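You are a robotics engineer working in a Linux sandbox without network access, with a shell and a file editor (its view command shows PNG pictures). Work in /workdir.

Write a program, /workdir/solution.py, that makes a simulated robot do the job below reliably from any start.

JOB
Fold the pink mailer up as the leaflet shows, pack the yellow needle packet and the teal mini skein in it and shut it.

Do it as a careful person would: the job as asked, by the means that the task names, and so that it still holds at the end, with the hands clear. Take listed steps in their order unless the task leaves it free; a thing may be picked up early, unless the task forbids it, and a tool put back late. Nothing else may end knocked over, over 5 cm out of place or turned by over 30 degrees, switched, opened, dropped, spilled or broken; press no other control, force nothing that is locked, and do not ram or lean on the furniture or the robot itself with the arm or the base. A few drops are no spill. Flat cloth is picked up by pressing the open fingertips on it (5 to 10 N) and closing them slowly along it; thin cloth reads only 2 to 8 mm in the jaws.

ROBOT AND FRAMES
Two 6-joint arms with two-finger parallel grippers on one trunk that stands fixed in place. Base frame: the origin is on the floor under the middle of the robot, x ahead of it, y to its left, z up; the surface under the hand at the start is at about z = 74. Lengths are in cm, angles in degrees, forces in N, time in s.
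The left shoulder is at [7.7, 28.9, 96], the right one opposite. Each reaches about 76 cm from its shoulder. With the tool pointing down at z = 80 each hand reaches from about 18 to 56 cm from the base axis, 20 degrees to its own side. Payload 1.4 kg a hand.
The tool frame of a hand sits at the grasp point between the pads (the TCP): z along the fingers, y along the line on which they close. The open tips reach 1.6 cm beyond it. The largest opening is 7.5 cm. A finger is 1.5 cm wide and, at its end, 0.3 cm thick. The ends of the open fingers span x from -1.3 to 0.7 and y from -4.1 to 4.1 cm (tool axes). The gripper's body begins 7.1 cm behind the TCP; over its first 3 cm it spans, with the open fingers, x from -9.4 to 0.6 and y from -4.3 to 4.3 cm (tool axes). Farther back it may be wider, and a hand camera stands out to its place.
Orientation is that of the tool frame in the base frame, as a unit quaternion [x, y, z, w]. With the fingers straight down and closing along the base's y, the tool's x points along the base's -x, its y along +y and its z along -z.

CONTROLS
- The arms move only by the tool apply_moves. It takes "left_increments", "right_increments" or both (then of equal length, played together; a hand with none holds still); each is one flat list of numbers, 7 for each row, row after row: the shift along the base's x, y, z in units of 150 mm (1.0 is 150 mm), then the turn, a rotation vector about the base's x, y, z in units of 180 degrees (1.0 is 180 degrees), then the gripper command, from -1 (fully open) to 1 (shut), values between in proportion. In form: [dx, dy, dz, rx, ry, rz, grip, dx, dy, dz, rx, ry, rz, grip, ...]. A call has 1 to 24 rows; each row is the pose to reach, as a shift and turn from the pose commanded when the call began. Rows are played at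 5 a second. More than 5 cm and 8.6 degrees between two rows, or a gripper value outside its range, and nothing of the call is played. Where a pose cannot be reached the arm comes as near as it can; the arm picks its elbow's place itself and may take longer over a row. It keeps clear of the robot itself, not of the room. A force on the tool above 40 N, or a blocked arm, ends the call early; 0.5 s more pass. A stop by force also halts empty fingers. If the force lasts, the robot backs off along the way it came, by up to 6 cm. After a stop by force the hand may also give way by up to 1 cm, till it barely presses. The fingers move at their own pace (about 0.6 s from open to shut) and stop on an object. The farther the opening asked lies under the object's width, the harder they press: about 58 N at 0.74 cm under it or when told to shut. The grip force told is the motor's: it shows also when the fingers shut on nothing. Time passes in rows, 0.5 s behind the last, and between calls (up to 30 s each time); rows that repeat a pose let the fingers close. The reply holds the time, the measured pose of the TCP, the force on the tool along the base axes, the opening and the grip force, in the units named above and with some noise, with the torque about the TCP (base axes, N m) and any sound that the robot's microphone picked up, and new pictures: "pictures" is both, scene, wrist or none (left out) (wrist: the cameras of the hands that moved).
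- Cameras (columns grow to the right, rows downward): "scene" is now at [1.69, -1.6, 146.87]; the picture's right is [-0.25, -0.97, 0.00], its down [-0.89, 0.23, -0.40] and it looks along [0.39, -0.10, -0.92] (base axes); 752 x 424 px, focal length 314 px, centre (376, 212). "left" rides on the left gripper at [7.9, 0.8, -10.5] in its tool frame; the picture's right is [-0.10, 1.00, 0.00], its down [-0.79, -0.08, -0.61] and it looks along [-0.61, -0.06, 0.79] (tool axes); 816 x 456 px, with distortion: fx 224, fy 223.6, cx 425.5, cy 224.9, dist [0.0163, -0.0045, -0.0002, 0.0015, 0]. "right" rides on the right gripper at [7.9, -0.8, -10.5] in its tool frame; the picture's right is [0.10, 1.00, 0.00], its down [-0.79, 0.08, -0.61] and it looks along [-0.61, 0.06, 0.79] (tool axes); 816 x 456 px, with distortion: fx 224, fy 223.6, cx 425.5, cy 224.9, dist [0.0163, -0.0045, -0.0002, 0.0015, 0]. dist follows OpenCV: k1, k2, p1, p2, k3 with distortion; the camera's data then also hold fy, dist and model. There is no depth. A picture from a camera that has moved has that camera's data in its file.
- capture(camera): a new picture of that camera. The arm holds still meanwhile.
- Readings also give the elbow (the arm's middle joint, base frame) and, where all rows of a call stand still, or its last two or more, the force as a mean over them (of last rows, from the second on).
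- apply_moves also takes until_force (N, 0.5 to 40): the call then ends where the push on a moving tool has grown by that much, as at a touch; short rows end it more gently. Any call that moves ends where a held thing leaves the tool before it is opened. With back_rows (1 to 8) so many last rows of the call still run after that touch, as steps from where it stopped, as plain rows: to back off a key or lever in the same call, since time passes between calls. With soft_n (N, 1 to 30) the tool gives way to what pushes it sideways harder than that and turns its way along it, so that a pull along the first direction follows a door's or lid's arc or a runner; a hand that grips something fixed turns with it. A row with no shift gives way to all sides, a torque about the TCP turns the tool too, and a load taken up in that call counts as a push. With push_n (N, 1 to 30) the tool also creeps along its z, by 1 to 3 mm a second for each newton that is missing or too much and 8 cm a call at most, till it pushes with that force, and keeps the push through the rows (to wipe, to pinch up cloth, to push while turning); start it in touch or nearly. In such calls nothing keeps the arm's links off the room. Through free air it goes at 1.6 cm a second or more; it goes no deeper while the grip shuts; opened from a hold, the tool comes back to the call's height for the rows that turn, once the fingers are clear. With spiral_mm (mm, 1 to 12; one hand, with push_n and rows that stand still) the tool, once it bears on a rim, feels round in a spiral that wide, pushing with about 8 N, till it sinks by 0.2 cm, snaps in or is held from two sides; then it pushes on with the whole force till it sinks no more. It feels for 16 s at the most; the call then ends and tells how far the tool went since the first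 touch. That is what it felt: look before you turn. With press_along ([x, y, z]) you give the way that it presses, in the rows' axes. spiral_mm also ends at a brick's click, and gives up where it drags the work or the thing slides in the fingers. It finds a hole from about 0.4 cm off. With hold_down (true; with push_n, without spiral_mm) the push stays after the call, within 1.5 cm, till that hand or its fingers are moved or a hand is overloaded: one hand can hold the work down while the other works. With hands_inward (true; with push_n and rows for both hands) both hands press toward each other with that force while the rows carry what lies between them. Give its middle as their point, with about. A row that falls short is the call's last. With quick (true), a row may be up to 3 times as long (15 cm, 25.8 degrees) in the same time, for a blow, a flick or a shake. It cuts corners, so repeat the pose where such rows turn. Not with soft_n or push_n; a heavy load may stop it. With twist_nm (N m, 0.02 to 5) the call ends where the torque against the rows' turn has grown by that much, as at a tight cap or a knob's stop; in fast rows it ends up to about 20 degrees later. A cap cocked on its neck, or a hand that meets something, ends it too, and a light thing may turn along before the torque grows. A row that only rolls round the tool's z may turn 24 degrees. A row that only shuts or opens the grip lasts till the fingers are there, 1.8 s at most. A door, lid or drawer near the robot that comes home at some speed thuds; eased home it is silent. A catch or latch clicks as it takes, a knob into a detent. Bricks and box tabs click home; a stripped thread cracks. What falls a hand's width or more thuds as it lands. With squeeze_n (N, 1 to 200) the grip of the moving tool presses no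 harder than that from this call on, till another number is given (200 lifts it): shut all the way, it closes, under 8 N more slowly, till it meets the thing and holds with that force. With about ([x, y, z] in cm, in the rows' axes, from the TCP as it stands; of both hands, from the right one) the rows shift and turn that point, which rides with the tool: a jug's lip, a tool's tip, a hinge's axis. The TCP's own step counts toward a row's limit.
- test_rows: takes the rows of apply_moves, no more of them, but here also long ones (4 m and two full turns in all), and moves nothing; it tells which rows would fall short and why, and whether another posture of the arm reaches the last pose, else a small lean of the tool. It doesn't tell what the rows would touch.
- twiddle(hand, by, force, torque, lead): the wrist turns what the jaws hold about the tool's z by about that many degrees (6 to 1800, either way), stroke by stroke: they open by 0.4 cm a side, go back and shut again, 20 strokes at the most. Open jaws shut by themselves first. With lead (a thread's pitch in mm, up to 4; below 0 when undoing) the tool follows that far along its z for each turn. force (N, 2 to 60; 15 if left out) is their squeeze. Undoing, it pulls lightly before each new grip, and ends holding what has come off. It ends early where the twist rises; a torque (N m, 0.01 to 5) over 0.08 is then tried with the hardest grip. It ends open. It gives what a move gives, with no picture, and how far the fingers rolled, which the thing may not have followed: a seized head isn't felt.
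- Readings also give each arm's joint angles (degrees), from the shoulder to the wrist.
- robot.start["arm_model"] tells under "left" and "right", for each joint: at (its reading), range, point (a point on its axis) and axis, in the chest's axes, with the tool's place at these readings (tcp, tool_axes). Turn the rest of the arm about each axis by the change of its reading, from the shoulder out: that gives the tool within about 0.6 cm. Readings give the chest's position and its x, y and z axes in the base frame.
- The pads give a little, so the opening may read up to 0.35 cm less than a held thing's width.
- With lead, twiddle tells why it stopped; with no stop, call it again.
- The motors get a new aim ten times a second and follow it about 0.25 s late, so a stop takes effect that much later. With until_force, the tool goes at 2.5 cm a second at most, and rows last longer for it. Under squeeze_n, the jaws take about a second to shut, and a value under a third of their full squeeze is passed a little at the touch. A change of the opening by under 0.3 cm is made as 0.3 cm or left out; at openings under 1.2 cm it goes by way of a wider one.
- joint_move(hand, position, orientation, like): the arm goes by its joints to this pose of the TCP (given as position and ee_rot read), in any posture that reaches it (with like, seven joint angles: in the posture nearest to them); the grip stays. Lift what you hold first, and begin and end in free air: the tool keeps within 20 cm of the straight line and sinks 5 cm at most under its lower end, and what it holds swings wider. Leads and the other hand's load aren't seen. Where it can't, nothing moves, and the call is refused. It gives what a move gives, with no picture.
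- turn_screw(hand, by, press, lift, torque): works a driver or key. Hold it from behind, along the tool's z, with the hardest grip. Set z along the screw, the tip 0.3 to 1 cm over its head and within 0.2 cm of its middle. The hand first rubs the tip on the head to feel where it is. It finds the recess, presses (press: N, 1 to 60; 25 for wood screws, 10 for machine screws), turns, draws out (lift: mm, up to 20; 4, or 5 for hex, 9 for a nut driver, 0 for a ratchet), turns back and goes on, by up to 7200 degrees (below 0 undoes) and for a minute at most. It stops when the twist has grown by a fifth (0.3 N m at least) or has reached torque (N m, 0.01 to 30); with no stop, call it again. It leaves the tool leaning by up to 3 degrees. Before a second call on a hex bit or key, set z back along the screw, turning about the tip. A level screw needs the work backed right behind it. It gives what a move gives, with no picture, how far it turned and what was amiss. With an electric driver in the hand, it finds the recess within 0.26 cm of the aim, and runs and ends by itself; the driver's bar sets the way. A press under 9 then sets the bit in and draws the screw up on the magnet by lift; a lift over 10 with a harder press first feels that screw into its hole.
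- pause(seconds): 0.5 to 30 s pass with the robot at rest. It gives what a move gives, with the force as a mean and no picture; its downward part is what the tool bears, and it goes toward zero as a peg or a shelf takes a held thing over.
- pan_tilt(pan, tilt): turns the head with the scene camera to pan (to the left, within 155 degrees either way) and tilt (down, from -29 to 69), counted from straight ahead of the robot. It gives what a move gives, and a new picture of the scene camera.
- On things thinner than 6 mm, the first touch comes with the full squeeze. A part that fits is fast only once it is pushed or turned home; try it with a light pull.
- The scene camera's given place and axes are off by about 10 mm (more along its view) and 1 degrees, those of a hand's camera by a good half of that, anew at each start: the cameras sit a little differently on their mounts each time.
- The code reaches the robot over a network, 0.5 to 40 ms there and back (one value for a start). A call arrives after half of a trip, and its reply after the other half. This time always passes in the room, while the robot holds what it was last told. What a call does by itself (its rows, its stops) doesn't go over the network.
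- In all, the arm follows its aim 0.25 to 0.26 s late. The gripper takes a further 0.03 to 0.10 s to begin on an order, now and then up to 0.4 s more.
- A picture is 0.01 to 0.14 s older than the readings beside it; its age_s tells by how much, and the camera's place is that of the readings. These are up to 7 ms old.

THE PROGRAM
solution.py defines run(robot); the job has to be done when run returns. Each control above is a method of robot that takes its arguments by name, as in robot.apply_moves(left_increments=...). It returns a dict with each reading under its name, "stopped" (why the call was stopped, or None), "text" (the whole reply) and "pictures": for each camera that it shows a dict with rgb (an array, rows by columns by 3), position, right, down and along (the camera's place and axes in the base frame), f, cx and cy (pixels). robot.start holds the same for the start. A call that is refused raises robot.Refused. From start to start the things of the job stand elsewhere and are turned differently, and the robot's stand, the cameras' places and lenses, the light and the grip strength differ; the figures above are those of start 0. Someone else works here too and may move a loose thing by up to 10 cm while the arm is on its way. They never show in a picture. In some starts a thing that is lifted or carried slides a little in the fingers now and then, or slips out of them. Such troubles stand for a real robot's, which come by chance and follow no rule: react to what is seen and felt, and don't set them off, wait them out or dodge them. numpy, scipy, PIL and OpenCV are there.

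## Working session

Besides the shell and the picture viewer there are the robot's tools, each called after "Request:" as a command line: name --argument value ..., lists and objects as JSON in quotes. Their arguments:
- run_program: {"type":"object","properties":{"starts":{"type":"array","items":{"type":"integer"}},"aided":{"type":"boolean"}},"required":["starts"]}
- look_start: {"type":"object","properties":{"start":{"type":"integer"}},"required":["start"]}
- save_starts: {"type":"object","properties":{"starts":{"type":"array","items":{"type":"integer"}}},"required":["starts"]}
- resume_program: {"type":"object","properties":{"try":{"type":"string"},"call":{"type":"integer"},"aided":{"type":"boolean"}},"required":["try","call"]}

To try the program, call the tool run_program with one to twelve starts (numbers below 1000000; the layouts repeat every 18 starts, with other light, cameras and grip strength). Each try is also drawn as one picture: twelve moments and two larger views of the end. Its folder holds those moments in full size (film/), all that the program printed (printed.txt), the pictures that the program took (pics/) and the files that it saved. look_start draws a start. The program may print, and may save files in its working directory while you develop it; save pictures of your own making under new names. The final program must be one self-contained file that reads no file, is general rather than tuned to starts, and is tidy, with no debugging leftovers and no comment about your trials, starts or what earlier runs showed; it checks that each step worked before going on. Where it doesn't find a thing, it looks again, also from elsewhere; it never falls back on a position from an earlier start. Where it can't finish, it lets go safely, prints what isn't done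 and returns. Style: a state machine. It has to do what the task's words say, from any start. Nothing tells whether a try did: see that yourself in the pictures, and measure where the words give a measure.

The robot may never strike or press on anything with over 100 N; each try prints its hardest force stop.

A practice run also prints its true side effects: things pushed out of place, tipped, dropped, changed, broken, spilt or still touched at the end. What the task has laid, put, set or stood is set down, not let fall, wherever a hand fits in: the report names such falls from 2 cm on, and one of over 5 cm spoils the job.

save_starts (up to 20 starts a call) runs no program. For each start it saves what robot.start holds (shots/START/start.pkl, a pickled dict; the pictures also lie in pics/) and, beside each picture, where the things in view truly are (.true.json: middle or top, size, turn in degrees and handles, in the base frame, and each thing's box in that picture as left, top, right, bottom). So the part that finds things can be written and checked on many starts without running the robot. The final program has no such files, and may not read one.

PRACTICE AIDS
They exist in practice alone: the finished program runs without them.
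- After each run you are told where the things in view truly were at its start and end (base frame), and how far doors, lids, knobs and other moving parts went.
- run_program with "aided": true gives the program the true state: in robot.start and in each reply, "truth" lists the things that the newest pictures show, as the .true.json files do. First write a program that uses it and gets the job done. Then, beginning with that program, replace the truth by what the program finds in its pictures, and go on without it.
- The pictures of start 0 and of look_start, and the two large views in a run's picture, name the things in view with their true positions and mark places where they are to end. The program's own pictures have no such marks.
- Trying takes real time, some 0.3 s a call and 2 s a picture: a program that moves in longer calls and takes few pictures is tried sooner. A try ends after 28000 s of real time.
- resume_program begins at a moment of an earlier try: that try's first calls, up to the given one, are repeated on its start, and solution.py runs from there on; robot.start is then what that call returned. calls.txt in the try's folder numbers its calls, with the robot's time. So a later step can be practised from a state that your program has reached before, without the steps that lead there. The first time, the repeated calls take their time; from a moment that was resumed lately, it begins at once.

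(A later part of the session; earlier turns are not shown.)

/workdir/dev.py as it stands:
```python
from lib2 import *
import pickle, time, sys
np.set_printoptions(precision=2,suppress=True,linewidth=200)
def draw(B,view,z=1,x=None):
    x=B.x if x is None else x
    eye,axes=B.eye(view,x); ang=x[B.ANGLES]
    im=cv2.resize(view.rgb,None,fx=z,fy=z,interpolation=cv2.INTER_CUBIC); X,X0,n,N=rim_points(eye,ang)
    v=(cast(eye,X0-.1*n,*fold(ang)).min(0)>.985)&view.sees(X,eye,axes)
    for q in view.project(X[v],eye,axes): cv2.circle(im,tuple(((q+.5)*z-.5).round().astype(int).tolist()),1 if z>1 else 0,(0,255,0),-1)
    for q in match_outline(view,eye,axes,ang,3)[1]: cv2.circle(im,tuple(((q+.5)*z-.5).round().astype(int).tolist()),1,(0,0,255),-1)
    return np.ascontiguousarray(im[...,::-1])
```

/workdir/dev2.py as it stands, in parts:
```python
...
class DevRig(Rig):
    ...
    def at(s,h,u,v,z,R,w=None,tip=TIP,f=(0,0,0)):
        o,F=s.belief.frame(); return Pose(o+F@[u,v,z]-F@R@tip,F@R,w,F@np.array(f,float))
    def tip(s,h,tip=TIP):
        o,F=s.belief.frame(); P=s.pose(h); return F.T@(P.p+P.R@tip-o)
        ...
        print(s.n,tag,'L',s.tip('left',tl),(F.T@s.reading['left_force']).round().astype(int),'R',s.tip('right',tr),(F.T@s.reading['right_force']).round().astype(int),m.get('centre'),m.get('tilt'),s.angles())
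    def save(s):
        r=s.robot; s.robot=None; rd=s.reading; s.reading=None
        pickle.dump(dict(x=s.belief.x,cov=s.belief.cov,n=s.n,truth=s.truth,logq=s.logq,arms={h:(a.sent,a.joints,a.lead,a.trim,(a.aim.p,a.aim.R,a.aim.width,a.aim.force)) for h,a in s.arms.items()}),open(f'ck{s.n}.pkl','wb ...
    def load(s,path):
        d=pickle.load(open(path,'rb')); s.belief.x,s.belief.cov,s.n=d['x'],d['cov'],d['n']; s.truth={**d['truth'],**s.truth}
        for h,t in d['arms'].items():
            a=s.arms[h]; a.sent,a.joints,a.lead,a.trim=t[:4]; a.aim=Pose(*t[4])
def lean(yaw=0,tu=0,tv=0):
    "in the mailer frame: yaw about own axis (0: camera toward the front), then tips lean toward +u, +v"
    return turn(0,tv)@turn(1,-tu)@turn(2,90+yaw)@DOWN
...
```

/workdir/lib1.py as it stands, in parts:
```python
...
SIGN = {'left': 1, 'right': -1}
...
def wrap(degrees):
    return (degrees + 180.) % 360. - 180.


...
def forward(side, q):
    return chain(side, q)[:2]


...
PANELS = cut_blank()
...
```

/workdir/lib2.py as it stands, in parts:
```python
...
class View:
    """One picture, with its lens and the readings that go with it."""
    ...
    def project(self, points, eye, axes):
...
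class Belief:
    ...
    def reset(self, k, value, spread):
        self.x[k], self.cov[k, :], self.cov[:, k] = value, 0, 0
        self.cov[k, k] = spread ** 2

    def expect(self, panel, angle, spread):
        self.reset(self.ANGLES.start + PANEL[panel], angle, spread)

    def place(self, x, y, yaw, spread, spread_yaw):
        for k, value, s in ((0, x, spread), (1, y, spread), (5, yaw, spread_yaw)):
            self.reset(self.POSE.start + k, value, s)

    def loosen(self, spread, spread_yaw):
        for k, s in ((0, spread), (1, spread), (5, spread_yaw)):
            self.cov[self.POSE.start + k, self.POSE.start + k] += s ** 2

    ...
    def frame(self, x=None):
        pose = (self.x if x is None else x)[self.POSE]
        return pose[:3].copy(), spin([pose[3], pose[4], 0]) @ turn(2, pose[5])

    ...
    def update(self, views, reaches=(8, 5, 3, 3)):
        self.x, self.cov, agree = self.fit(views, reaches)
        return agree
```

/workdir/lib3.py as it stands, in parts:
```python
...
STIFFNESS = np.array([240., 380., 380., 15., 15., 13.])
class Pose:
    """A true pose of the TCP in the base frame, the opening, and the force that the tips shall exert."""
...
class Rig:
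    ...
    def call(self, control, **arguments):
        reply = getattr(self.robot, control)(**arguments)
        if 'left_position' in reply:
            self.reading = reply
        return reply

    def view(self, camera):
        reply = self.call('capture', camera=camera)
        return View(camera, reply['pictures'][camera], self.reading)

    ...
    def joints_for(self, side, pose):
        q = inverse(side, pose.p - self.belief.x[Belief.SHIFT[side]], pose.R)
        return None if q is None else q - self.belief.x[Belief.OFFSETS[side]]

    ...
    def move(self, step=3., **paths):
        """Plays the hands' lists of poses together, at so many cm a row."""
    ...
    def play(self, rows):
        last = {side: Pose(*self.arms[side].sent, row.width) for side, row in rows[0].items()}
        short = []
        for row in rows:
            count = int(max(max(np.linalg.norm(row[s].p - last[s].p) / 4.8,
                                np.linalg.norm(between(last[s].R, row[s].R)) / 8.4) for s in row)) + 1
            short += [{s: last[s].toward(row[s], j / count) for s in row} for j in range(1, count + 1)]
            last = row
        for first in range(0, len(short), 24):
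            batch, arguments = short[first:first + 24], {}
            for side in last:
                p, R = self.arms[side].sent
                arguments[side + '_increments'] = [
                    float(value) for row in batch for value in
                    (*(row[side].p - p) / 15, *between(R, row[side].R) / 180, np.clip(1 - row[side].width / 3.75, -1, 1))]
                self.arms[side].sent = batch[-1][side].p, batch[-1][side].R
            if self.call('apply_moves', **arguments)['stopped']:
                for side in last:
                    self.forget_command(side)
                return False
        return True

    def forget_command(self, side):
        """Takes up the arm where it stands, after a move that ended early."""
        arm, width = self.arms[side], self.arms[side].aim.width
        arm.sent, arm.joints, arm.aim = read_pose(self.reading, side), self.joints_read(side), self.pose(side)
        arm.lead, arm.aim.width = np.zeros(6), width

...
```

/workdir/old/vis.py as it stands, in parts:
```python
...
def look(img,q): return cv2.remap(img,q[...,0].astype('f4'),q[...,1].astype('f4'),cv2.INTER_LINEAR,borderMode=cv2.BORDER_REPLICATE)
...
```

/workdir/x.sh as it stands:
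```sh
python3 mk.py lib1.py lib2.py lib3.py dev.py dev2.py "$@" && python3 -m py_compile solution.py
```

Request:
resume_program --try "009_start6" --call 25 --aided true

```text
start 6: the program ran to its end; ended at 62 s after 31 calls; force stops 0; side effects: none; picture: runs/013_start6/film.png
truly, at the start (base frame, cm): pink mailer middle [42.3, -0.2, 74.1], turned -72.0 degrees; yellow needle packet middle [32.3, -41.0, 74.8], turned -42.0 degrees; pink mailer inside top [42.7, -0.1, 74.3], turned -72.0 degrees; teal mini skein middle [47.6, 26.1, 75.7], turned -33.0 degrees; pink mailer left front ear middle [30.3, 8.1, 74.1], turned to -0.0 degrees (shut 90.0, open 0.0); pink mailer right front ear middle [37.4, -14.0, 74.1], turned to -0.0 degrees (shut 90.0, open 0.0); pink mailer left outer wall middle [38.5, 11.7, 74.1], turned to -0.0 degrees (shut 90.0, open 0.0); pink mailer left wall top middle [37.4, 15.0, 74.1], turned to 0.0 degrees (shut 90.0, open 0.0); pink mailer left inner wall middle [36.4, 18.3, 74.1], turned to 0.0 degrees (shut 90.0, open 0.0); pink mailer front wall middle [33.8, -3.0, 74.1], turned to 0.0 degrees (shut 90.0, open 0.0); pink mailer right outer wall middle [46.2, -12.1, 74.1], turned to -0.0 degrees (shut 90.0, open 0.0); pink mailer right wall top middle [47.3, -15.4, 74.1], turned to 0.0 degrees (shut 90.0, open 0.0); pink mailer right inner wall middle [48.3, -18.7, 74.1], turned to 0.0 degrees (shut 90.0, open 0.0); pink mailer left back ear middle [47.3, 13.6, 74.1], turned to 0.0 degrees (shut 90.0, open 0.0); pink mailer back wall middle [51.0, 2.6, 74.1], turned to -0.0 degrees (shut 90.0, open 0.0); pink mailer right back ear middle [54.4, -8.5, 74.1], turned to 0.0 degrees (shut 90.0, open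 0.0)
truly, at the end (base frame, cm): pink mailer middle [42.5, -0.1, 74.2], turned -72.0 degrees; yellow needle packet middle [32.3, -41.0, 74.8], turned -42.0 degrees; pink mailer inside top [42.9, 0.0, 74.3], turned -72.0 degrees; teal mini skein middle [47.6, 26.1, 75.7], turned -33.0 degrees; pink mailer front wall middle [33.9, -2.8, 74.4], turned to 3.9 degrees (shut 90.0, open 0.0); pink mailer right front ear middle [37.6, -13.9, 74.4], turned to 0.0 degrees (shut 90.0, open 0.0); pink mailer right outer wall middle [46.3, -12.0, 74.2], turned to 0.2 degrees (shut 90.0, open 0.0); pink mailer right wall top middle [47.4, -15.3, 74.2], turned to -0.0 degrees (shut 90.0, open 0.0); pink mailer left front ear middle [30.5, 8.3, 74.4], turned to 0.0 degrees (shut 90.0, open 0.0); pink mailer right inner wall middle [48.5, -18.6, 74.2], turned to -0.0 degrees (shut 90.0, open 0.0); pink mailer left inner wall middle [36.6, 18.4, 74.2], turned to -0.0 degrees (shut 90.0, open 0.0); pink mailer back wall middle [51.2, 2.7, 74.2], turned to -0.1 degrees (shut 90.0, open 0.0); pink mailer left wall top middle [37.6, 15.1, 74.2], turned to -0.0 degrees (shut 90.0, open 0.0); pink mailer right back ear middle [54.6, -8.4, 74.2], turned to 0.0 degrees (shut 90.0, open 0.0); pink mailer left outer wall middle [38.7, 11.8, 74.2], turned to 0.1 degrees (shut 90.0, open 0.0); pink mailer left back ear middle [47.5, 13.7, 74.2], turned to 0.0 degrees (shut 90.0, open 0.0)
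truly, parts that move: pink mailer left front ear turns from 90 (shut) to 0 (open) degrees: -0 at the start, -0 to -0 on the way, 0 at the end; pink mailer right front ear turns from 90 (shut) to 0 (open) degrees: -0 at the start, -0 to -0 on the way, 0 at the end; pink mailer left outer wall turns from 90 (shut) to 0 (open) degrees: -0 at the start, -0 to 0.1 on the way, 0.1 at the end; pink mailer left wall top turns from 90 (shut) to 0 (open) degrees: 0 at the start, 0 to 0 on the way, -0 at the end; pink mailer left inner wall turns from 90 (shut) to 0 (open) degrees: 0 at the start, 0 to 0 on the way, -0 at the end; pink mailer front wall turns from 90 (shut) to 0 (open) degrees: 0 at the start, 0 to 18.3 on the way, 3.9 at the end; pink mailer right outer wall turns from 90 (shut) to 0 (open) degrees: -0 at the start, -0 to 0.2 on the way, 0.2 at the end; pink mailer right wall top turns from 90 (shut) to 0 (open) degrees: 0 at the start, 0 to 0 on the way, -0 at the end
-- 0 6 12
th0 A [-5.34  0.12] B [-12.31  -0.1 ] 6.67 [-2.  9.] [0.31] 4.2 0.2
th2 A [-5.28  0.14] B [-12.25   0.09] 6.67 [-3.  9.] [0.34] 3.7 1.8
th4 A [-5.56  0.13] B [-12.21   0.36] 6.35 [-1. 10.] [0.34] 6.0 4.3
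th6 A [-5.55  0.12] B [-12.19   0.49] 6.35 [-2. 11.] [0.42] 5.8 5.5
th8 A [-5.52  0.11] B [-12.14   0.69] 6.35 [-3.  9.] [0.39] 5.6 7.4
th10 A [-5.51  0.13] B [-12.12   0.89] 6.35 [-3.  8.] [0.4] 5.1 9.0
th13 A [-5.73  0.14] B [-11.34   1.04] 5.39 [-0.  6.] [0.16] 0.0 0.0
open A [-4.53  3.19] B [-12.24   4.33] 7.5 [-0. -0.] [0.03] 0.0 0.1
[42.4, -0.2, 74.2] -72.0
-- 0 15 22
th0 A [-5.49  0.02] B [-12.33  -0.17] 6.54 [-4. 18.] [0.63] 9.4 0.4
th2 A [-5.46  0.02] B [-12.27  -0.  ] 6.51 [-3. 18.] [0.62] 15.1 2.0
th4 A [-5.48  0.05] B [-12.26   0.22] 6.48 [-4. 17.] [0.56] 13.3 3.8
th6 A [-5.48  0.01] B [-12.25   0.39] 6.48 [-2. 16.] [0.64] 12.9 5.7
th8 A [-5.48  0.04] B [-12.2    0.64] 6.45 [-3. 16.] [0.59] 12.2 7.7
th10 A [-5.45  0.03] B [-12.15   0.84] 6.45 [-4. 15.] [0.59] 11.3 9.6
th13 A [-5.42  0.03] B [-12.08   1.11] 6.45 [-4. 15.] [0.66] 11.7 12.1
th16 A [-5.42  0.01] B [-12.     1.36] 6.42 [-3. 15.] [0.64] 10.7 14.5
th20 A [-5.38 -0.  ] B [-11.87   1.75] 6.42 [-5. 14.] [0.58] 9.9 18.3
th25 A [-5.81  0.01] B [-10.94   1.84] 5.15 [-3. 15.] [0.23] 0.1 3.2
open A [-4.6  3.2] B [-11.94   5.74] 7.47 [-0.  0.] [0.03] 0.0 3.9
saved 56
```

```bash
cd /workdir && cat > e10.py <<'E'
def run(robot):
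    g=DevRig(robot); g.load('/workdir/runs/009_start6/ck25.pkl'); h='right'
    U=5; W=7.5; g.belief.x[g.belief.POSE][:2]-=g.belief.frame()[1][:2,1]*0.3
    GA,sq,fz=10,26,22
    x0=0.4
    A=lambda w:np.array([x0,-w/2-.15,1.6]); Bt=lambda w:np.array([x0,w/2+.15,1.6])
    def lg(t):
        w=g.reading['right_grip_width']; F=g.belief.frame()[1]
        print(t,'A',g.tip(h,A(w))[1:],'B',g.tip(h,Bt(w))[1:],w,(F.T@g.reading['right_force']).round()[1:],(F.T@g.reading['right_wrist_torque'])[:1],g.reading['right_gripper_force'],g.truth.get('front wall',{}).get('now'))
        if type(robot).__name__=='Fake': g.lg(t)
    R=lambda psi:lean(90,-GA,-psi)
    vA=-4.85
    g.move(right=g.at(h,U,vA,3,R(-2.5),W,A(W))); g.view(h)
    g.move(step=.7,right=g.at(h,U,vA,.7,R(-2.5),W,A(W)))
    g.move(step=.3,right=g.at(h,U,vA,.29,R(-2.5),W,A(W),f=(0,0,-8)))
    g.call('apply_moves',right_increments=[0,0,0,0,0,0,-1],squeeze_n=sq)
    def go(th,f=10,step=.3):
        c,s=np.cos(np.radians(th)),np.sin(np.radians(th)); d=np.array([-5.9-6.26*c-vA,6.26*s-.29]); w=np.linalg.norm(d)-.15
        g.move(step=step,right=g.at(h,U,vA,.29,R(np.degrees(np.arctan2(d[1],-d[0]))),3,A(w),f=(0,0,-f))); lg(f'th{th}')
    go(0,fz,3); vA=-5.4
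    for th in (5,10,15,20,25,30,35):
        go(th,fz)
        if g.reading['right_grip_width']<5.5: break
    P=g.arms[h].aim; g.move(right=Pose(P.p,P.R,7.5)); g.move(right=Pose(P.p+[0,0,6],P.R,7.5)); lg('open')
    RR=lean(90,-10,40)
    g.move(right=g.at(h,U,-15,6,RR,0)); g.move(left=g.at('left',-1,3,4,lean(-60,15,-10),0),right=g.at(h,U,-14,.7,RR,0)); 
    g.move(step=.7,left=g.at('left',-1,3,.29,lean(-60,15,-10),0,f=(0,0,-15))); g.view(h); g.view('scene'); g.save()
    def arc(a,r=5.2,off=.5):
        c,s=np.cos(np.radians(a)),np.sin(np.radians(a)); return g.at(h,U,-5.9-r*c-off*s,.15+r*s-off*c,RR,0)
    g.move(step=.7,right=arc(11)); a=11
    for top in (30,45,60,75,90,105,120,135):
        g.move(step=.7,right=[arc(x) for x in np.arange(a,top+1,7.5)]); lg(f'up{top}'); a=top-30 if top>45 else 11
        g.move(step=.7,right=[arc(x) for x in np.arange(top,a-1,-7.5)]); lg('   back')
    g.lg('end'); g.save()
E
sh x.sh e10.py; python3 dry.py | grep -v ' A \['
```

```text
dry done {}
```

Request:
resume_program --try "009_start6" --call 25 --aided true

```text
start 6: the program ran to its end; ended at 77 s after 31 calls; force stops 0; side effects: kit box is still touched; picture: runs/014_start6/film.png
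truly, at the start (base frame, cm): pink mailer middle [42.3, -0.2, 74.1], turned -72.0 degrees; yellow needle packet middle [32.3, -41.0, 74.8], turned -42.0 degrees; pink mailer inside top [42.7, -0.1, 74.3], turned -72.0 degrees; teal mini skein middle [47.6, 26.1, 75.7], turned -33.0 degrees; pink mailer left front ear middle [30.3, 8.1, 74.1], turned to -0.0 degrees (shut 90.0, open 0.0); pink mailer right front ear middle [37.4, -14.0, 74.1], turned to -0.0 degrees (shut 90.0, open 0.0); pink mailer left outer wall middle [38.5, 11.7, 74.1], turned to -0.0 degrees (shut 90.0, open 0.0); pink mailer left wall top middle [37.4, 15.0, 74.1], turned to 0.0 degrees (shut 90.0, open 0.0); pink mailer left inner wall middle [36.4, 18.3, 74.1], turned to 0.0 degrees (shut 90.0, open 0.0); pink mailer front wall middle [33.8, -3.0, 74.1], turned to 0.0 degrees (shut 90.0, open 0.0); pink mailer right outer wall middle [46.2, -12.1, 74.1], turned to -0.0 degrees (shut 90.0, open 0.0); pink mailer right wall top middle [47.3, -15.4, 74.1], turned to 0.0 degrees (shut 90.0, open 0.0); pink mailer right inner wall middle [48.3, -18.7, 74.1], turned to 0.0 degrees (shut 90.0, open 0.0); pink mailer left back ear middle [47.3, 13.6, 74.1], turned to 0.0 degrees (shut 90.0, open 0.0); pink mailer back wall middle [51.0, 2.6, 74.1], turned to -0.0 degrees (shut 90.0, open 0.0); pink mailer right back ear middle [54.4, -8.5, 74.1], turned to 0.0 degrees (shut 90.0, open 0.0)
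truly, at the end (base frame, cm): pink mailer middle [42.7, -0.1, 74.1], turned -72.0 degrees; yellow needle packet middle [32.3, -41.0, 74.8], turned -42.0 degrees; pink mailer inside top [43.0, 0.0, 74.3], turned -72.0 degrees; teal mini skein middle [47.6, 26.1, 75.7], turned -33.0 degrees; pink mailer back wall middle [51.3, 2.7, 74.1], turned to 0.0 degrees (shut 90.0, open 0.0); pink mailer front wall middle [34.1, -2.9, 74.1], turned to 0.0 degrees (shut 90.0, open 0.0); pink mailer right front ear middle [37.8, -13.9, 74.2], turned to 0.1 degrees (shut 90.0, open 0.0); pink mailer left outer wall middle [38.8, 11.8, 74.2], turned to 0.1 degrees (shut 90.0, open 0.0); pink mailer left back ear middle [47.5, 13.7, 74.1], turned to 0.0 degrees (shut 90.0, open 0.0); pink mailer right outer wall middle [46.5, -12.0, 74.2], turned to 0.1 degrees (shut 90.0, open 0.0); pink mailer right wall top middle [47.6, -15.3, 74.2], turned to -0.0 degrees (shut 90.0, open 0.0); pink mailer left wall top middle [37.7, 15.1, 74.2], turned to 0.0 degrees (shut 90.0, open 0.0); pink mailer right back ear middle [54.7, -8.4, 74.2], turned to 0.0 degrees (shut 90.0, open 0.0); pink mailer left front ear middle [30.6, 8.1, 74.2], turned to 0.1 degrees (shut 90.0, open 0.0); pink mailer lid middle [59.7, 5.5, 74.2], turned to -0.0 degrees (shut 90.0, open 0.0); pink mailer right inner wall middle [48.7, -18.6, 74.2], turned to -0.0 degrees (shut 90.0, open 0.0)
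truly, parts that move: pink mailer left front ear turns from 90 (shut) to 0 (open) degrees: -0 at the start, -0 to 0.1 on the way, 0.1 at the end; pink mailer right front ear turns from 90 (shut) to 0 (open) degrees: -0 at the start, -0 to 0.1 on the way, 0.1 at the end; pink mailer left outer wall turns from 90 (shut) to 0 (open) degrees: -0 at the start, -0 to 0.1 on the way, 0.1 at the end; pink mailer left wall top turns from 90 (shut) to 0 (open) degrees: 0 at the start, 0 to 0 on the way, 0 at the end; pink mailer left inner wall turns from 90 (shut) to 0 (open) degrees: 0 at the start, 0 to 0 on the way, 0 at the end; pink mailer front wall turns from 90 (shut) to 0 (open) degrees: 0 at the start, 0 to 6.2 on the way, 0 at the end; pink mailer right outer wall turns from 90 (shut) to 0 (open) degrees: -0 at the start, -0 to 0.3 on the way, 0.1 at the end; pink mailer right wall top turns from 90 (shut) to 0 (open) degrees: 0 at the start, 0 to 0 on the way, -0 at the end
th0 A [-6.55  0.02] B [-12.24  -0.03] 5.39 [-4. 24.] [0.77] 21.9 1.7
th5 A [-6.95  0.15] B [-12.14   0.5 ] 4.9 [-3. 22.] [0.8] 24.9 6.2
open A [-4.6   6.34] B [-12.37   6.56] 7.47 [ 0. -0.] [0.] 0.1 0.0
saved 39
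up30 A [-10.46   2.29] B [-10.68   2.09] 0.0 [-0. -1.] [0.] 9.6 0.0
   back A [-11.25   0.78] B [-11.48   0.59] 0.0 [0. 2.] [-0.02] 9.3 -0.0
up45 A [-9.76  3.45] B [-9.99  3.25] 0.0 [-1. -2.] [0.05] 9.5 0.0
   back A [-11.28   0.85] B [-11.51   0.66] 0.0 [-0.  1.] [-0.05] 9.4 0.0
up60 A [-8.9  4.5] B [-9.12  4.31] 0.0 [-1. -1.] [0.] 9.6 0.0
   back A [-10.92   2.05] B [-11.15   1.86] 0.0 [-1.  1.] [-0.06] 8.6 0.0
up75 A [-7.35  5.25] B [-7.58  5.05] 0.0 [-0. -1.] [0.04] 9.3 0.0
   back A [-10.15   3.22] B [-10.39   3.03] 0.0 [-0.  1.] [-0.03] 9.5 0.0
up90 A [-6.22  5.49] B [-6.45  5.29] 0.0 [-0.  1.] [0.03] 9.6 0.0
   back A [-9.18  4.19] B [-9.41  4.  ] 0.0 [-1.  1.] [-0.02] 10.0 0.0
up105 A [-4.9   5.31] B [-5.13  5.11] 0.0 [-2.  1.] [0.03] 9.5 0.0
   back A [-7.81  4.95] B [-8.05  4.76] 0.0 [ 1. -1.] [-0.06] 8.9 0.0
up120 A [-3.27  5.21] B [-3.5   5.02] 0.0 [-1.  1.] [0.03] 9.1 0.0
   back A [-6.48  5.22] B [-6.71  5.03] 0.0 [ 1. -1.] [-0.03] 9.5 0.0
up135 A [-2.42  4.19] B [-2.65  3.99] 0.0 [-0. -0.] [-0.03] 9.9 0.0
   back A [-4.87  5.39] B [-5.1  5.2] 0.0 [ 1. -1.] [0.02] 9.9 0.0
56 end L [-1.58  2.83  0.03] [-1  2 19] R [ 4.99 -5.02  5.34] [ 0  1 -1] [42.7, -0.1, 74.1] 0 
saved 56
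```

```bash
cd /workdir && cat > e11.py <<'E'
def run(robot):
    g=DevRig(robot); g.load('/workdir/runs/013_start6/ck56.pkl'); h='right'
    U=5; W=3; T=np.array([0.1,W/2+.3,1.6]); RR=lean(90,0,45)
    def lg(t):
        F=g.belief.frame()[1]
        print(t,g.tip(h,T)[1:],(F.T@g.reading['right_force']).round(1)[1:],(F.T@g.reading['right_wrist_torque'])[:1],g.truth.get('front wall',{}).get('now'),g.truth['pink mailer']['centre'])
        if type(robot).__name__=='Fake': g.lg(t)
    g.call('apply_moves',right_increments=[0,0,0,0,0,0,-1],squeeze_n=200)
    g.move(right=g.at(h,U,-13,4,RR,W,T)); g.move(left=g.at('left',-1,3,4,lean(-60,15,-10),0),right=g.at(h,U,-13,.7,RR,W,T)); 
    g.move(step=.7,left=g.at('left',-1,3,.29,lean(-60,15,-10),0,f=(0,0,-15))); g.view(h); lg('near')
    g.move(step=.3,right=g.at(h,U,-12.8,0,RR,W,T)); lg('down')
    g.move(step=.3,right=g.at(h,U,-11.5,0,RR,W,T,f=(0,2,0))); lg('in'); g.view(h)
    def arc(a,r=5.3,off=.35):
        c,s=np.cos(np.radians(a)),np.sin(np.radians(a)); return g.at(h,U,-5.9-r*c-off*s,.15+r*s-off*c,RR,W,T,f=(0,2*c,0))
    a=5
    for top in (10,20,30,45,60,75,90,105,120,135):
        g.move(step=.5,right=[arc(x) for x in np.arange(a,top+1,5)]); lg(f'up{top}'); a=max(top-35,5)
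        if top<25: a=top; continue
        g.move(step=.7,right=[arc(x) for x in np.arange(top,a-1,-5)]); lg('   back')
    g.view(h); g.lg('end'); g.save()
E
sh x.sh e11.py; python3 dry.py | grep -v '\] \[' 
```

```text
dry done {}
```

Request:
resume_program --try "013_start6" --call 56 --aided true

```text
start 6: the program ran to its end; ended at 111 s after 27 calls; force stops 1, the hardest at 40 N; side effects: kit box is still touched; picture: runs/015_start6/film.png
truly, at the start (base frame, cm): pink mailer middle [42.3, -0.2, 74.1], turned -72.0 degrees; yellow needle packet middle [32.3, -41.0, 74.8], turned -42.0 degrees; pink mailer inside top [42.7, -0.1, 74.3], turned -72.0 degrees; teal mini skein middle [47.6, 26.1, 75.7], turned -33.0 degrees; pink mailer left front ear middle [30.3, 8.1, 74.1], turned to -0.0 degrees (shut 90.0, open 0.0); pink mailer right front ear middle [37.4, -14.0, 74.1], turned to -0.0 degrees (shut 90.0, open 0.0); pink mailer left outer wall middle [38.5, 11.7, 74.1], turned to -0.0 degrees (shut 90.0, open 0.0); pink mailer left wall top middle [37.4, 15.0, 74.1], turned to 0.0 degrees (shut 90.0, open 0.0); pink mailer left inner wall middle [36.4, 18.3, 74.1], turned to 0.0 degrees (shut 90.0, open 0.0); pink mailer front wall middle [33.8, -3.0, 74.1], turned to 0.0 degrees (shut 90.0, open 0.0); pink mailer right outer wall middle [46.2, -12.1, 74.1], turned to -0.0 degrees (shut 90.0, open 0.0); pink mailer right wall top middle [47.3, -15.4, 74.1], turned to 0.0 degrees (shut 90.0, open 0.0); pink mailer right inner wall middle [48.3, -18.7, 74.1], turned to 0.0 degrees (shut 90.0, open 0.0); pink mailer left back ear middle [47.3, 13.6, 74.1], turned to 0.0 degrees (shut 90.0, open 0.0); pink mailer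 back wall middle [51.0, 2.6, 74.1], turned to -0.0 degrees (shut 90.0, open 0.0); pink mailer right back ear middle [54.4, -8.5, 74.1], turned to 0.0 degrees (shut 90.0, open 0.0)
truly, at the end (base frame, cm): pink mailer middle [43.6, -0.3, 74.1], turned -66.0 degrees; yellow needle packet middle [32.3, -41.0, 74.8], turned -42.0 degrees; pink mailer inside top [44.0, -0.1, 74.3], turned -66.0 degrees; teal mini skein middle [47.6, 26.1, 75.7], turned -33.0 degrees; pink mailer back wall middle [51.9, 3.3, 74.1], turned to 0.0 degrees (shut 90.0, open 0.0); pink mailer front wall middle [35.4, -3.9, 74.6], turned to 8.0 degrees (shut 90.0, open 0.0); pink mailer right front ear middle [40.1, -14.5, 74.6], turned to 0.0 degrees (shut 90.0, open 0.0); pink mailer left outer wall middle [38.6, 11.2, 74.2], turned to 0.3 degrees (shut 90.0, open 0.0); pink mailer left back ear middle [47.2, 13.9, 74.2], turned to 0.0 degrees (shut 90.0, open 0.0); pink mailer right outer wall middle [48.6, -11.7, 74.2], turned to 0.2 degrees (shut 90.0, open 0.0); pink mailer left wall top middle [37.2, 14.4, 74.2], turned to -0.0 degrees (shut 90.0, open 0.0); pink mailer left front ear middle [30.8, 6.8, 74.6], turned to 0.0 degrees (shut 90.0, open 0.0); pink mailer right back ear middle [56.4, -7.4, 74.2], turned to 0.0 degrees (shut 90.0, open 0.0); pink mailer lid middle [60.1, 6.9, 74.2], turned to 0.0 degrees (shut 90.0, open 0.0); pink mailer right wall top middle [50.0, -14.9, 74.2], turned to -0.0 degrees (shut 90.0, open 0.0); pink mailer left inner wall middle [35.9, 17.5, 74.2], turned to -0.0 degrees (shut 90.0, open 0.0)
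truly, parts that move: pink mailer left front ear turns from 90 (shut) to 0 (open) degrees: -0 at the start, -0 to -0 on the way, 0 at the end; pink mailer right front ear turns from 90 (shut) to 0 (open) degrees: -0 at the start, -0 to -0 on the way, 0 at the end; pink mailer left outer wall turns from 90 (shut) to 0 (open) degrees: -0 at the start, -0 to 0.5 on the way, 0.3 at the end; pink mailer left wall top turns from 90 (shut) to 0 (open) degrees: 0 at the start, 0 to 0 on the way, -0 at the end; pink mailer left inner wall turns from 90 (shut) to 0 (open) degrees: 0 at the start, 0 to 0 on the way, -0 at the end; pink mailer front wall turns from 90 (shut) to 0 (open) degrees: 0 at the start, 0 to 26.7 on the way, 8 at the end; pink mailer right outer wall turns from 90 (shut) to 0 (open) degrees: -0 at the start, -0 to 0.4 on the way, 0.2 at the end; pink mailer right wall top turns from 90 (shut) to 0 (open) degrees: 0 at the start, 0 to 0 on the way, -0 at the end
near [-12.97   0.7 ] [-0.8  0.3] [-0.02] 3.9 [42.5, -0.1, 74.1]
down [-12.76   0.18] [-7.6  8.3] [-0.21] 3.9 [42.5, -0.1, 74.1]
   STOP 63 stopped in row 5 (right hand): the force on the tool passed its limit at 40 N (the readings are from after the stop); the commanded pose is now the me
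in [-12.12   0.2 ] [-2.5  3.5] [-0.12] 3.9 [42.5, -0.1, 74.1]
up10 [-11.26   0.64] [-1.6 -2.7] [0.02] 10.1 [42.6, -0.1, 74.2]
up20 [-11.13   1.42] [-0.9 -3.2] [-0.02] 14.6 [42.6, -0.1, 74.2]
up30 [-11.     2.16] [-1.2 -3.6] [0.02] 16.4 [42.6, -0.1, 74.4]
   back [-11.22   0.24] [-3.   1.5] [-0.05] 7.3 [42.7, -0.1, 74.2]
up45 [-10.58   3.02] [-2.9 -4.6] [-0.] 19.3 [42.8, -0.1, 74.6]
   back [-11.38   0.73] [0.2 0.9] [-0.02] 8.5 [42.8, -0.1, 74.2]
up60 [-10.18   3.58] [-3.7 -3.2] [-0.06] 21.8 [43.1, -0.2, 74.6]
   back [-11.17   1.91] [0.2 0.6] [-0.04] 11.6 [43.1, -0.2, 74.4]
up75 [-9.38  3.94] [-7.6 -0.6] [-0.08] 26.7 [43.6, -0.3, 74.6]
   back [-10.18   3.4 ] [0.  1.3] [0.] 8.0 [43.6, -0.3, 74.1]
up90 [-6.33  5.36] [-1.1 -0.1] [0.02] 8.0 [43.6, -0.3, 74.1]
   back [-9.28  4.3 ] [0.6 1.1] [-0.05] 8.0 [43.6, -0.3, 74.1]
up105 [-4.94  5.22] [-0.2  1.1] [0.07] 8.0 [43.6, -0.3, 74.1]
   back [-8.1   5.06] [ 1.3 -0.2] [-0.01] 8.0 [43.6, -0.3, 74.1]
up120 [-3.47  4.98] [-1.3  0.6] [-0.] 8.0 [43.6, -0.3, 74.1]
   back [-6.91  5.34] [ 1.6 -0.9] [-0.03] 8.0 [43.6, -0.3, 74.1]
up135 [-2.69  3.86] [-1.   0.5] [-0.02] 8.0 [43.6, -0.3, 74.1]
   back [-5.68  5.27] [ 1.  -1.8] [-0.01] 8.0 [43.6, -0.3, 74.1]
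83 end L [-1.33  3.27  0.33] [0 1 5] R [ 5.27 -4.39  6.52] [ 0  1 -2] [43.6, -0.3, 74.1] 0 FW=8
saved 83
```

```bash
cd /workdir && python3 - <<'E'
t=open('lib3.py').read()
t=t.replace("""                for side in last:
                    self.forget_command(side)""","""                for side in SIGN:
                    self.forget_command(side)""")
open('lib3.py','w').write(t)
t=open('dev2.py').read()
t=t.replace("    def save(s):","""    def look(s,*cams,loose=(.3,1),reaches=(20,12,8,5,3,3)):
        if type(s.robot).__name__=='Fake': return
        V=[s.view(c) for c in cams]; B=s.belief; m=s.truth['pink mailer']; o=B.x[B.POSE]
        if np.hypot(*(o[:2]-m['centre'][:2]))>.6 or abs(wrap(o[5]-m['yaw']))>2: B.place(*m['centre'][:2],m['yaw'],.5,1)
        B.loosen(*loose)
        for n,t in s.truth.items():
            if 'now' in t: B.expect(n.replace(' wall','') .replace('wall top','top').replace('lid wing','wing').replace('tuck ',''),t['now'],1)
        n=B.update(V,reaches); print('   look',n,B.x[B.POSE][[0,1,5]],m['centre'][:2],m['yaw']); return V
    def save(s):""")
open('dev2.py','w').write(t)
E
cat > e12.py <<'E'
def run(robot):
    g=DevRig(robot); g.load('/workdir/runs/015_start6/ck83.pkl'); h='right'
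    U=3; W=3; T=np.array([0.1,W/2+.3,1.6]); RR=lean(90,0,45)
    def lg(t):
        F=g.belief.frame()[1]
        print(t,g.tip(h,T)[1:],(F.T@g.reading['right_force']).round(1)[1:],g.reading['left_force'][2],g.truth.get('front wall',{}).get('now'),g.truth['pink mailer']['centre'])
        if type(robot).__name__=='Fake': g.lg(t)
    g.move(right=g.at(h,U,-13.5,4,RR,W,T),left=g.at('left',0,2,4,lean(-60,15,-10),0)); g.look('left','right')
    g.move(right=g.at(h,U,-13,.7,RR,W,T)); 
    g.move(step=.7,left=g.at('left',0,0,.29,lean(-60,15,-10),0,f=(0,0,-15))); lg('near')
    g.move(step=.3,right=g.at(h,U,-12.8,.4,RR,W,T)); lg('down')
    g.move(step=.3,right=g.at(h,U,-11.4,.4,RR,W,T,f=(0,1,0))); lg('in'); g.view(h)
    def arc(a,r=5.1,off=.35,f=4):
        c,s=np.cos(np.radians(a)),np.sin(np.radians(a)); return g.at(h,U,-5.9-r*c-off*s,.15+r*s-off*c,RR,W,T,f=(0,f*s+f/4*c,f*c))
    a=10
    for top in (30,45,60,75,90,105,120):
        g.move(step=.5,right=[arc(x) for x in np.arange(a,top+1,5)]); lg(f'up{top}')
        if top==60: g.call('pause',seconds=10); lg('10s')
        a=max(top*.3,10)
        g.move(step=.7,right=[arc(x,f=0) for x in np.arange(top,a-1,-5)]); lg('   back')
        if top==90: g.call('pause',seconds=10); lg('10s')
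    g.view(h); g.lg('end'); g.save()
E
sh x.sh e12.py; python3 dry.py | grep -v '\] \[' 
```

```text
dry done {}
```

Request:
resume_program --try "015_start6" --call 83 --aided true

```text
start 6: the program ran to its end; ended at 181 s after 25 calls; force stops 1, the hardest at 40 N; side effects: kit box is still touched; picture: runs/016_start6/film.png
truly, at the start (base frame, cm): pink mailer middle [42.3, -0.2, 74.1], turned -72.0 degrees; yellow needle packet middle [32.3, -41.0, 74.8], turned -42.0 degrees; pink mailer inside top [42.7, -0.1, 74.3], turned -72.0 degrees; teal mini skein middle [47.6, 26.1, 75.7], turned -33.0 degrees; pink mailer left front ear middle [30.3, 8.1, 74.1], turned to -0.0 degrees (shut 90.0, open 0.0); pink mailer right front ear middle [37.4, -14.0, 74.1], turned to -0.0 degrees (shut 90.0, open 0.0); pink mailer left outer wall middle [38.5, 11.7, 74.1], turned to -0.0 degrees (shut 90.0, open 0.0); pink mailer left wall top middle [37.4, 15.0, 74.1], turned to 0.0 degrees (shut 90.0, open 0.0); pink mailer left inner wall middle [36.4, 18.3, 74.1], turned to 0.0 degrees (shut 90.0, open 0.0); pink mailer front wall middle [33.8, -3.0, 74.1], turned to 0.0 degrees (shut 90.0, open 0.0); pink mailer right outer wall middle [46.2, -12.1, 74.1], turned to -0.0 degrees (shut 90.0, open 0.0); pink mailer right wall top middle [47.3, -15.4, 74.1], turned to 0.0 degrees (shut 90.0, open 0.0); pink mailer right inner wall middle [48.3, -18.7, 74.1], turned to 0.0 degrees (shut 90.0, open 0.0); pink mailer left back ear middle [47.3, 13.6, 74.1], turned to 0.0 degrees (shut 90.0, open 0.0); pink mailer back wall middle [51.0, 2.6, 74.1], turned to -0.0 degrees (shut 90.0, open 0.0); pink mailer right back ear middle [54.4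, -8.5, 74.1], turned to 0.0 degrees (shut 90.0, open 0.0)
truly, at the end (base frame, cm): pink mailer middle [44.7, -0.3, 74.1], turned -62.0 degrees; yellow needle packet middle [32.3, -41.0, 74.8], turned -42.0 degrees; pink mailer inside top [45.0, -0.1, 74.3], turned -62.0 degrees; teal mini skein middle [47.6, 26.1, 75.7], turned -33.0 degrees; pink mailer front wall middle [37.7, -4.0, 76.5], turned to 49.9 degrees (shut 90.0, open 0.0); pink mailer back wall middle [52.7, 4.0, 74.1], turned to 0.0 degrees (shut 90.0, open 0.0); pink mailer right front ear middle [43.3, -14.2, 76.5], turned to 0.0 degrees (shut 90.0, open 0.0); pink mailer left outer wall middle [38.8, 10.7, 74.2], turned to 0.1 degrees (shut 90.0, open 0.0); pink mailer left front ear middle [32.3, 6.3, 76.5], turned to 0.0 degrees (shut 90.0, open 0.0); pink mailer left back ear middle [47.0, 14.2, 74.2], turned to 0.2 degrees (shut 90.0, open 0.0); pink mailer right outer wall middle [50.6, -11.3, 74.2], turned to 0.0 degrees (shut 90.0, open 0.0); pink mailer left wall top middle [37.1, 13.8, 74.2], turned to -0.1 degrees (shut 90.0, open 0.0); pink mailer right back ear middle [58.0, -6.3, 74.2], turned to 0.0 degrees (shut 90.0, open 0.0); pink mailer right wall top middle [52.2, -14.4, 74.2], turned to -0.0 degrees (shut 90.0, open 0.0); pink mailer lid middle [60.5, 8.2, 74.1], turned to -0.0 degrees (shut 90.0, open 0.0); pink mailer left inner wall middle [35.5, 16.8, 74.2], turned to -0.0 degrees (shut 90.0, open 0.0)
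truly, parts that move: pink mailer left front ear turns from 90 (shut) to 0 (open) degrees: -0 at the start, -0 to -0 on the way, 0 at the end; pink mailer right front ear turns from 90 (shut) to 0 (open) degrees: -0 at the start, -0 to -0 on the way, 0 at the end; pink mailer left outer wall turns from 90 (shut) to 0 (open) degrees: -0 at the start, -0 to 0.5 on the way, 0.1 at the end; pink mailer left wall top turns from 90 (shut) to 0 (open) degrees: 0 at the start, -0.1 to 0 on the way, -0.1 at the end; pink mailer left inner wall turns from 90 (shut) to 0 (open) degrees: 0 at the start, 0 to 0 on the way, -0 at the end; pink mailer front wall turns from 90 (shut) to 0 (open) degrees: 0 at the start, 0 to 97.4 on the way, 49.9 at the end; pink mailer right outer wall turns from 90 (shut) to 0 (open) degrees: -0 at the start, -0 to 0.4 on the way, 0 at the end; pink mailer right wall top turns from 90 (shut) to 0 (open) degrees: 0 at the start, 0 to 0 on the way, -0 at the end
   look 239 [ 43.45  -0.46 -66.59] [43.6, -0.3] -66.0
near [-13.39   0.56] [-0.6  0.7] -0.3 8.0 [43.6, -0.3, 74.1]
down [-12.66   0.52] [-1.   1.2] 2.0 8.0 [43.6, -0.3, 74.1]
in [-11.54   0.28] [-1.7  1.1] 3.6 9.2 [43.6, -0.3, 74.1]
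up30 [-10.21   2.65] [-2.5 -4.1] 8.7 29.4 [43.8, -0.2, 74.3]
   back [-11.4    0.44] [-0.3  0.4] 2.1 11.5 [43.9, -0.3, 74.1]
up45 [-9.48  3.78] [-1.6 -5.2] 8.2 39.1 [43.9, -0.2, 74.3]
   back [-11.2    0.98] [0.3 0.9] 2.1 16.4 [44.0, -0.3, 74.2]
up60 [-8.81  4.34] [-2.6 -5.3] 7.4 47.5 [44.0, -0.2, 74.3]
10s [-8.74  4.42] [-2.  -5.1] 6.9 48.2 [44.1, -0.2, 74.3]
   back [-11.19   1.21] [-0.2  0. ] 2.1 25.8 [44.1, -0.3, 74.1]
up75 [-7.82  4.87] [-4.6 -1.8] 6.3 60.7 [44.2, -0.3, 74.2]
   back [-10.98   1.74] [-0.3  1.1] 3.6 28.9 [44.3, -0.3, 74.1]
up90 [-6.56  5.22] [-6.6  1.8] 4.7 72.5 [44.6, -0.3, 74.1]
   back [-10.84   2.13] [0.  1.1] 6.0 34.5 [44.6, -0.3, 74.1]
10s [-10.81   2.17] [0.5 0.3] 4.1 34.5 [44.6, -0.3, 74.1]
up105 [-5.13  5.2 ] [-5.4  1.3] 4.7 86.8 [44.7, -0.3, 74.1]
   back [-10.55   2.6 ] [0.1 0.8] 5.2 42.1 [44.7, -0.3, 74.1]
up120 [-4.24  4.57] [-4.7  1.3] 3.9 97.4 [44.7, -0.3, 74.1]
   back [-10.48   2.86] [0.1 0.9] 4.9 49.9 [44.7, -0.3, 74.1]
108 end L [-0.56  0.52  0.28] [0 1 5] R [ 3.24 -9.19  4.11] [1 0 1] [44.7, -0.3, 74.1] 0 FW=50
saved 108
```

```bash
cd /workdir && python3 - <<'E'
t=open('dev2.py').read()
t=t.replace("    def save(s):","""    def jm(s,h,P):
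        q=s.joints_for(h,P); p,R=forward(h,q); a=s.arms[h]; w=a.aim.width
        a.sent=(p,R); s.call('joint_move',hand=h,position=p.tolist(),orientation=Rot.from_matrix(R).as_quat().tolist()); a.joints=q; a.lead=np.zeros(6); a.trim=np.zeros(6); a.aim=Pose(P.p,P.R,w)
    def save(s):""")
open('dev2.py','w').write(t)
E
cat > e13.py <<'E'
def run(robot):
    g=DevRig(robot); g.load('/workdir/runs/016_start6/ck108.pkl'); h='right'
    U=3; W=0; T=np.array([0.1,0,1.6]); RR=lean(60,-10,35); RL=lean(-90,20,-10)
    def lg(t):
        F=g.belief.frame()[1]
        print(t,g.tip(h,T)[1:],(F.T@g.reading['right_force']).round(1)[1:],g.reading['left_force'][2],g.truth.get('front wall',{}).get('now'),g.truth['pink mailer']['centre'])
        if type(robot).__name__=='Fake': g.lg(t)
    g.move(right=g.at(h,U,-12,4,RR,W,T),left=g.at('left',0,2,4,lean(-60,15,-10),0)); g.jm('left',g.at('left',-1,2.5,5,RL,0)); g.jm(h,g.at(h,U,-12,5,RR,W,T)); g.look('left','right')
    g.move(right=g.at(h,U,-11,3,RR,W,T)); 
    g.move(step=.7,left=g.at('left',-1,2.5,.29,RL,0,f=(0,0,-18))); lg('near')
    def arc(a,r=4.8,off=.35,f=5):
        c,s=np.cos(np.radians(a)),np.sin(np.radians(a)); return g.at(h,U,-5.9-r*c-off*s,.15+r*s-off*c,RR,W,T,f=(0,f*s,f*c))
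    a=40
    for top,wait,back in ((100,0,40),(100,30,45),(100,30,50),(100,30,50),(130,0,50),(150,0,55),(165,0,60),(178,0,65),(178,20,70)):
        g.move(step=.8,right=[arc(x) for x in np.linspace(a,top,8)]); lg(f'up{top}')
        if wait: g.call('pause',seconds=wait); lg(f'{wait}s')
        a=back
        g.move(step=.8,right=[arc(x,f=0) for x in np.linspace(top,a,8)]); lg('   back')
    g.view(h); g.call('pause',seconds=30); lg('30s'); g.lg('end'); g.save()
E
sh x.sh e13.py; python3 dry.py | grep -v '\] \[' 
```

```text
dry done {}
```

Request:
resume_program --try "016_start6" --call 108 --aided true

```text
start 6: the program ran to its end; ended at 387 s after 31 calls; force stops 1, the hardest at 41 N; side effects: kit box is still touched; picture: runs/017_start6/film.png
truly, at the start (base frame, cm): pink mailer middle [42.3, -0.2, 74.1], turned -72.0 degrees; yellow needle packet middle [32.3, -41.0, 74.8], turned -42.0 degrees; pink mailer inside top [42.7, -0.1, 74.3], turned -72.0 degrees; teal mini skein middle [47.6, 26.1, 75.7], turned -33.0 degrees; pink mailer left front ear middle [30.3, 8.1, 74.1], turned to -0.0 degrees (shut 90.0, open 0.0); pink mailer right front ear middle [37.4, -14.0, 74.1], turned to -0.0 degrees (shut 90.0, open 0.0); pink mailer left outer wall middle [38.5, 11.7, 74.1], turned to -0.0 degrees (shut 90.0, open 0.0); pink mailer left wall top middle [37.4, 15.0, 74.1], turned to 0.0 degrees (shut 90.0, open 0.0); pink mailer left inner wall middle [36.4, 18.3, 74.1], turned to 0.0 degrees (shut 90.0, open 0.0); pink mailer front wall middle [33.8, -3.0, 74.1], turned to 0.0 degrees (shut 90.0, open 0.0); pink mailer right outer wall middle [46.2, -12.1, 74.1], turned to -0.0 degrees (shut 90.0, open 0.0); pink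 mailer right wall top middle [47.3, -15.4, 74.1], turned to 0.0 degrees (shut 90.0, open 0.0); pink mailer right inner wall middle [48.3, -18.7, 74.1], turned to 0.0 degrees (shut 90.0, open 0.0); pink mailer left back ear middle [47.3, 13.6, 74.1], turned to 0.0 degrees (shut 90.0, open 0.0); pink mailer back wall middle [51.0, 2.6, 74.1], turned to -0.0 degrees (shut 90.0, open 0.0); pink mailer right back ear middle [54.4, -8.5, 74.1], turned to 0.0 degrees (shut 90.0, open 0.0)
truly, at the end (base frame, cm): pink mailer middle [45.0, -0.2, 74.1], turned -61.0 degrees; yellow needle packet middle [32.3, -41.0, 74.8], turned -42.0 degrees; pink mailer inside top [45.4, 0.0, 74.3], turned -61.0 degrees; teal mini skein middle [47.6, 26.1, 75.7], turned -33.0 degrees; pink mailer front wall middle [40.0, -3.0, 77.3], turned to 92.9 degrees (shut 90.0, open 0.0); pink mailer back wall middle [52.9, 4.2, 74.2], turned to 0.1 degrees (shut 90.0, open 0.0); pink mailer right front ear middle [43.9, -13.4, 77.3], turned to -41.0 degrees (shut 90.0, open 0.0); pink mailer left outer wall middle [38.9, 10.7, 74.2], turned to 0.6 degrees (shut 90.0, open 0.0); pink mailer left back ear middle [47.1, 14.3, 74.2], turned to 0.4 degrees (shut 90.0, open 0.0); pink mailer left front ear middle [33.1, 5.7, 77.3], turned to -41.0 degrees (shut 90.0, open 0.0); pink mailer left wall top middle [37.2, 13.7, 74.2], turned to -0.0 degrees (shut 90.0, open 0.0); pink mailer right outer wall middle [51.2, -11.1, 74.2], turned to 0.4 degrees (shut 90.0, open 0.0); pink mailer right back ear middle [58.5, -6.0, 74.2], turned to 0.4 degrees (shut 90.0, open 0.0); pink mailer lid middle [60.7, 8.6, 74.2], turned to -0.2 degrees (shut 90.0, open 0.0); pink mailer left inner wall middle [35.5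, 16.7, 74.3], turned to -0.0 degrees (shut 90.0, open 0.0); pink mailer right wall top middle [52.9, -14.1, 74.2], turned to -0.1 degrees (shut 90.0, open 0.0)
truly, parts that move: pink mailer left front ear turns from 90 (shut) to 0 (open) degrees: -0 at the start, -78.8 to -0 on the way, -41 at the end; pink mailer right front ear turns from 90 (shut) to 0 (open) degrees: -0 at the start, -78.8 to -0 on the way, -41 at the end; pink mailer left outer wall turns from 90 (shut) to 0 (open) degrees: -0 at the start, -0 to 0.7 on the way, 0.6 at the end; pink mailer left wall top turns from 90 (shut) to 0 (open) degrees: 0 at the start, -0.1 to 0 on the way, -0 at the end; pink mailer left inner wall turns from 90 (shut) to 0 (open) degrees: 0 at the start, 0 to 0 on the way, -0 at the end; pink mailer front wall turns from 90 (shut) to 0 (open) degrees: 0 at the start, 0 to 162.2 on the way, 92.9 at the end; pink mailer right outer wall turns from 90 (shut) to 0 (open) degrees: -0 at the start, -0 to 0.4 on the way, 0.4 at the end; pink mailer right wall top turns from 90 (shut) to 0 (open) degrees: 0 at the start, -0.1 to 0 on the way, -0.1 at the end
   look 226 [ 44.66  -0.27 -62.06] [44.7, -0.3] -62.0
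near [-10.93   3.  ] [-0.5  0.9] 22.6 48.7 [44.7, -0.3, 74.1]
up100 [-4.82  5.32] [-5.2  1.4] 22.7 104.7 [44.7, -0.3, 74.1]
   back [-10.28   2.74] [-0.6  0.2] 23.1 53.7 [44.7, -0.3, 74.1]
up100 [-4.44  5.61] [-4.4  0.2] 22.1 107.6 [44.7, -0.3, 74.1]
30s [-4.41  5.48] [-2.4  0.7] 22.6 108.3 [44.7, -0.3, 74.1]
   back [-9.88  3.08] [-1.1  0.8] 23.4 63.4 [44.7, -0.3, 74.1]
up100 [-4.22  5.73] [-3.5  1.9] 22.7 109.2 [44.7, -0.3, 74.1]
30s [-4.1  5.7] [-2.4  0.8] 23.0 110.0 [44.7, -0.3, 74.1]
   back [-9.49  3.35] [-0.5  0.9] 23.9 64.5 [44.7, -0.3, 74.1]
up100 [-4.33  5.57] [-2.9  1.5] 22.9 108.7 [44.7, -0.3, 74.1]
30s [-4.33  5.5 ] [-3.2  0.8] 23.1 108.8 [44.7, -0.3, 74.1]
   back [-9.43  3.41] [-0.6  0.2] 23.2 64.5 [44.7, -0.3, 74.1]
up130 [-2.21  4.61] [-3.1  3.8] 22.4 130.7 [44.7, -0.3, 74.1]
   back [-9.6   3.34] [-0.   0.9] 23.2 70.4 [44.7, -0.3, 74.1]
up150 [-1.37  3.49] [-9.1 14.7] 22.6 143.8 [44.7, -0.3, 74.1]
   back [-9.24  3.67] [0.6 0.2] 22.8 77.4 [44.7, -0.3, 74.1]
up165 [-0.76  2.7 ] [-13.   24.8] 24.6 153.1 [44.7, -0.3, 74.1]
   back [-8.84  3.99] [ 1.8 -0.8] 22.7 84.2 [44.7, -0.3, 74.1]
up178 [-0.82  1.39] [-18.1  30.7] 22.7 162.2 [44.7, -0.3, 74.1]
   back [-8.46  4.25] [ 1.2 -1.3] 22.7 89.9 [44.8, -0.3, 74.1]
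   STOP 135 stopped in row 16 (right hand): the force on the tool passed its limit at 41 N (the readings are from after the stop); the commanded pose is now the m
up178 [-0.42  2.42] [-1.   4.6] 4.3 158.9 [45.0, -0.2, 74.1]
20s [-0.48  2.67] [-0.9  2.7] 5.3 156.2 [45.0, -0.2, 74.1]
   back [-8.96  4.1 ] [ 1.5 -0.4] 5.7 92.9 [45.0, -0.2, 74.1]
30s [-8.78  4.27] [-0.2  0.3] 6.0 92.9 [45.0, -0.2, 74.1]
139 end L [-2.31  1.95  0.31] [-1  1  6] R [ 2.97 -8.78  4.27] [0 0 0] [45.0, -0.2, 74.1] 0 FW=93 LFE=-41 RFE=-41
saved 139
```

```bash
cd /workdir
cat > top.py <<'E'
import pickle,cv2,numpy as np,sys
from lib2 import *
ims=[]
for k in map(int,sys.argv[1:]):
    r=pickle.load(open(f'shots/{k}/start.pkl','rb')); v=View('scene',r['pictures']['scene'],r)
    S=3.2; X,Y=np.meshgrid(90-np.arange(int(90*S))/S,62-np.arange(int(124*S))/S,indexing='ij')
    P=np.stack([X,Y,X*0+74],-1); px=v.project(P,v.position,v.axes).astype('f4')
    im=cv2.remap(v.rgb[...,::-1],px[...,0],px[...,1],cv2.INTER_LINEAR); im=(255*(im/255.)**.8).astype('u1')
    for x in range(10,90,10): cv2.line(im,(0,int((90-x)*S)),(12,int((90-x)*S)),(0,255,255),1); cv2.putText(im,str(x),(13,int((90-x)*S)+4),0,.3,(0,255,255),1)
    for _,_,_,o in PANELS.values():
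        o=np.array(o); cv2.polylines(im,[np.c_[(62+o[:,0])*S,(90-35-o[:,1])*S].round().astype(np.int32)],True,(0,255,0),1)
    cv2.putText(im,str(k),(40,20),0,.7,(0,0,255),2); ims.append(im)
cv2.imwrite('v/a.png',np.vstack([np.hstack(ims[i:i+3]) for i in range(0,len(ims),3)]))
E
python3 top.py 0 1 2 3 4 5 6 7 8; cp v/a.png v/b.png; python3 top.py 9 10 11 12 13 14 15 16 17
```

```text
(no output)
```

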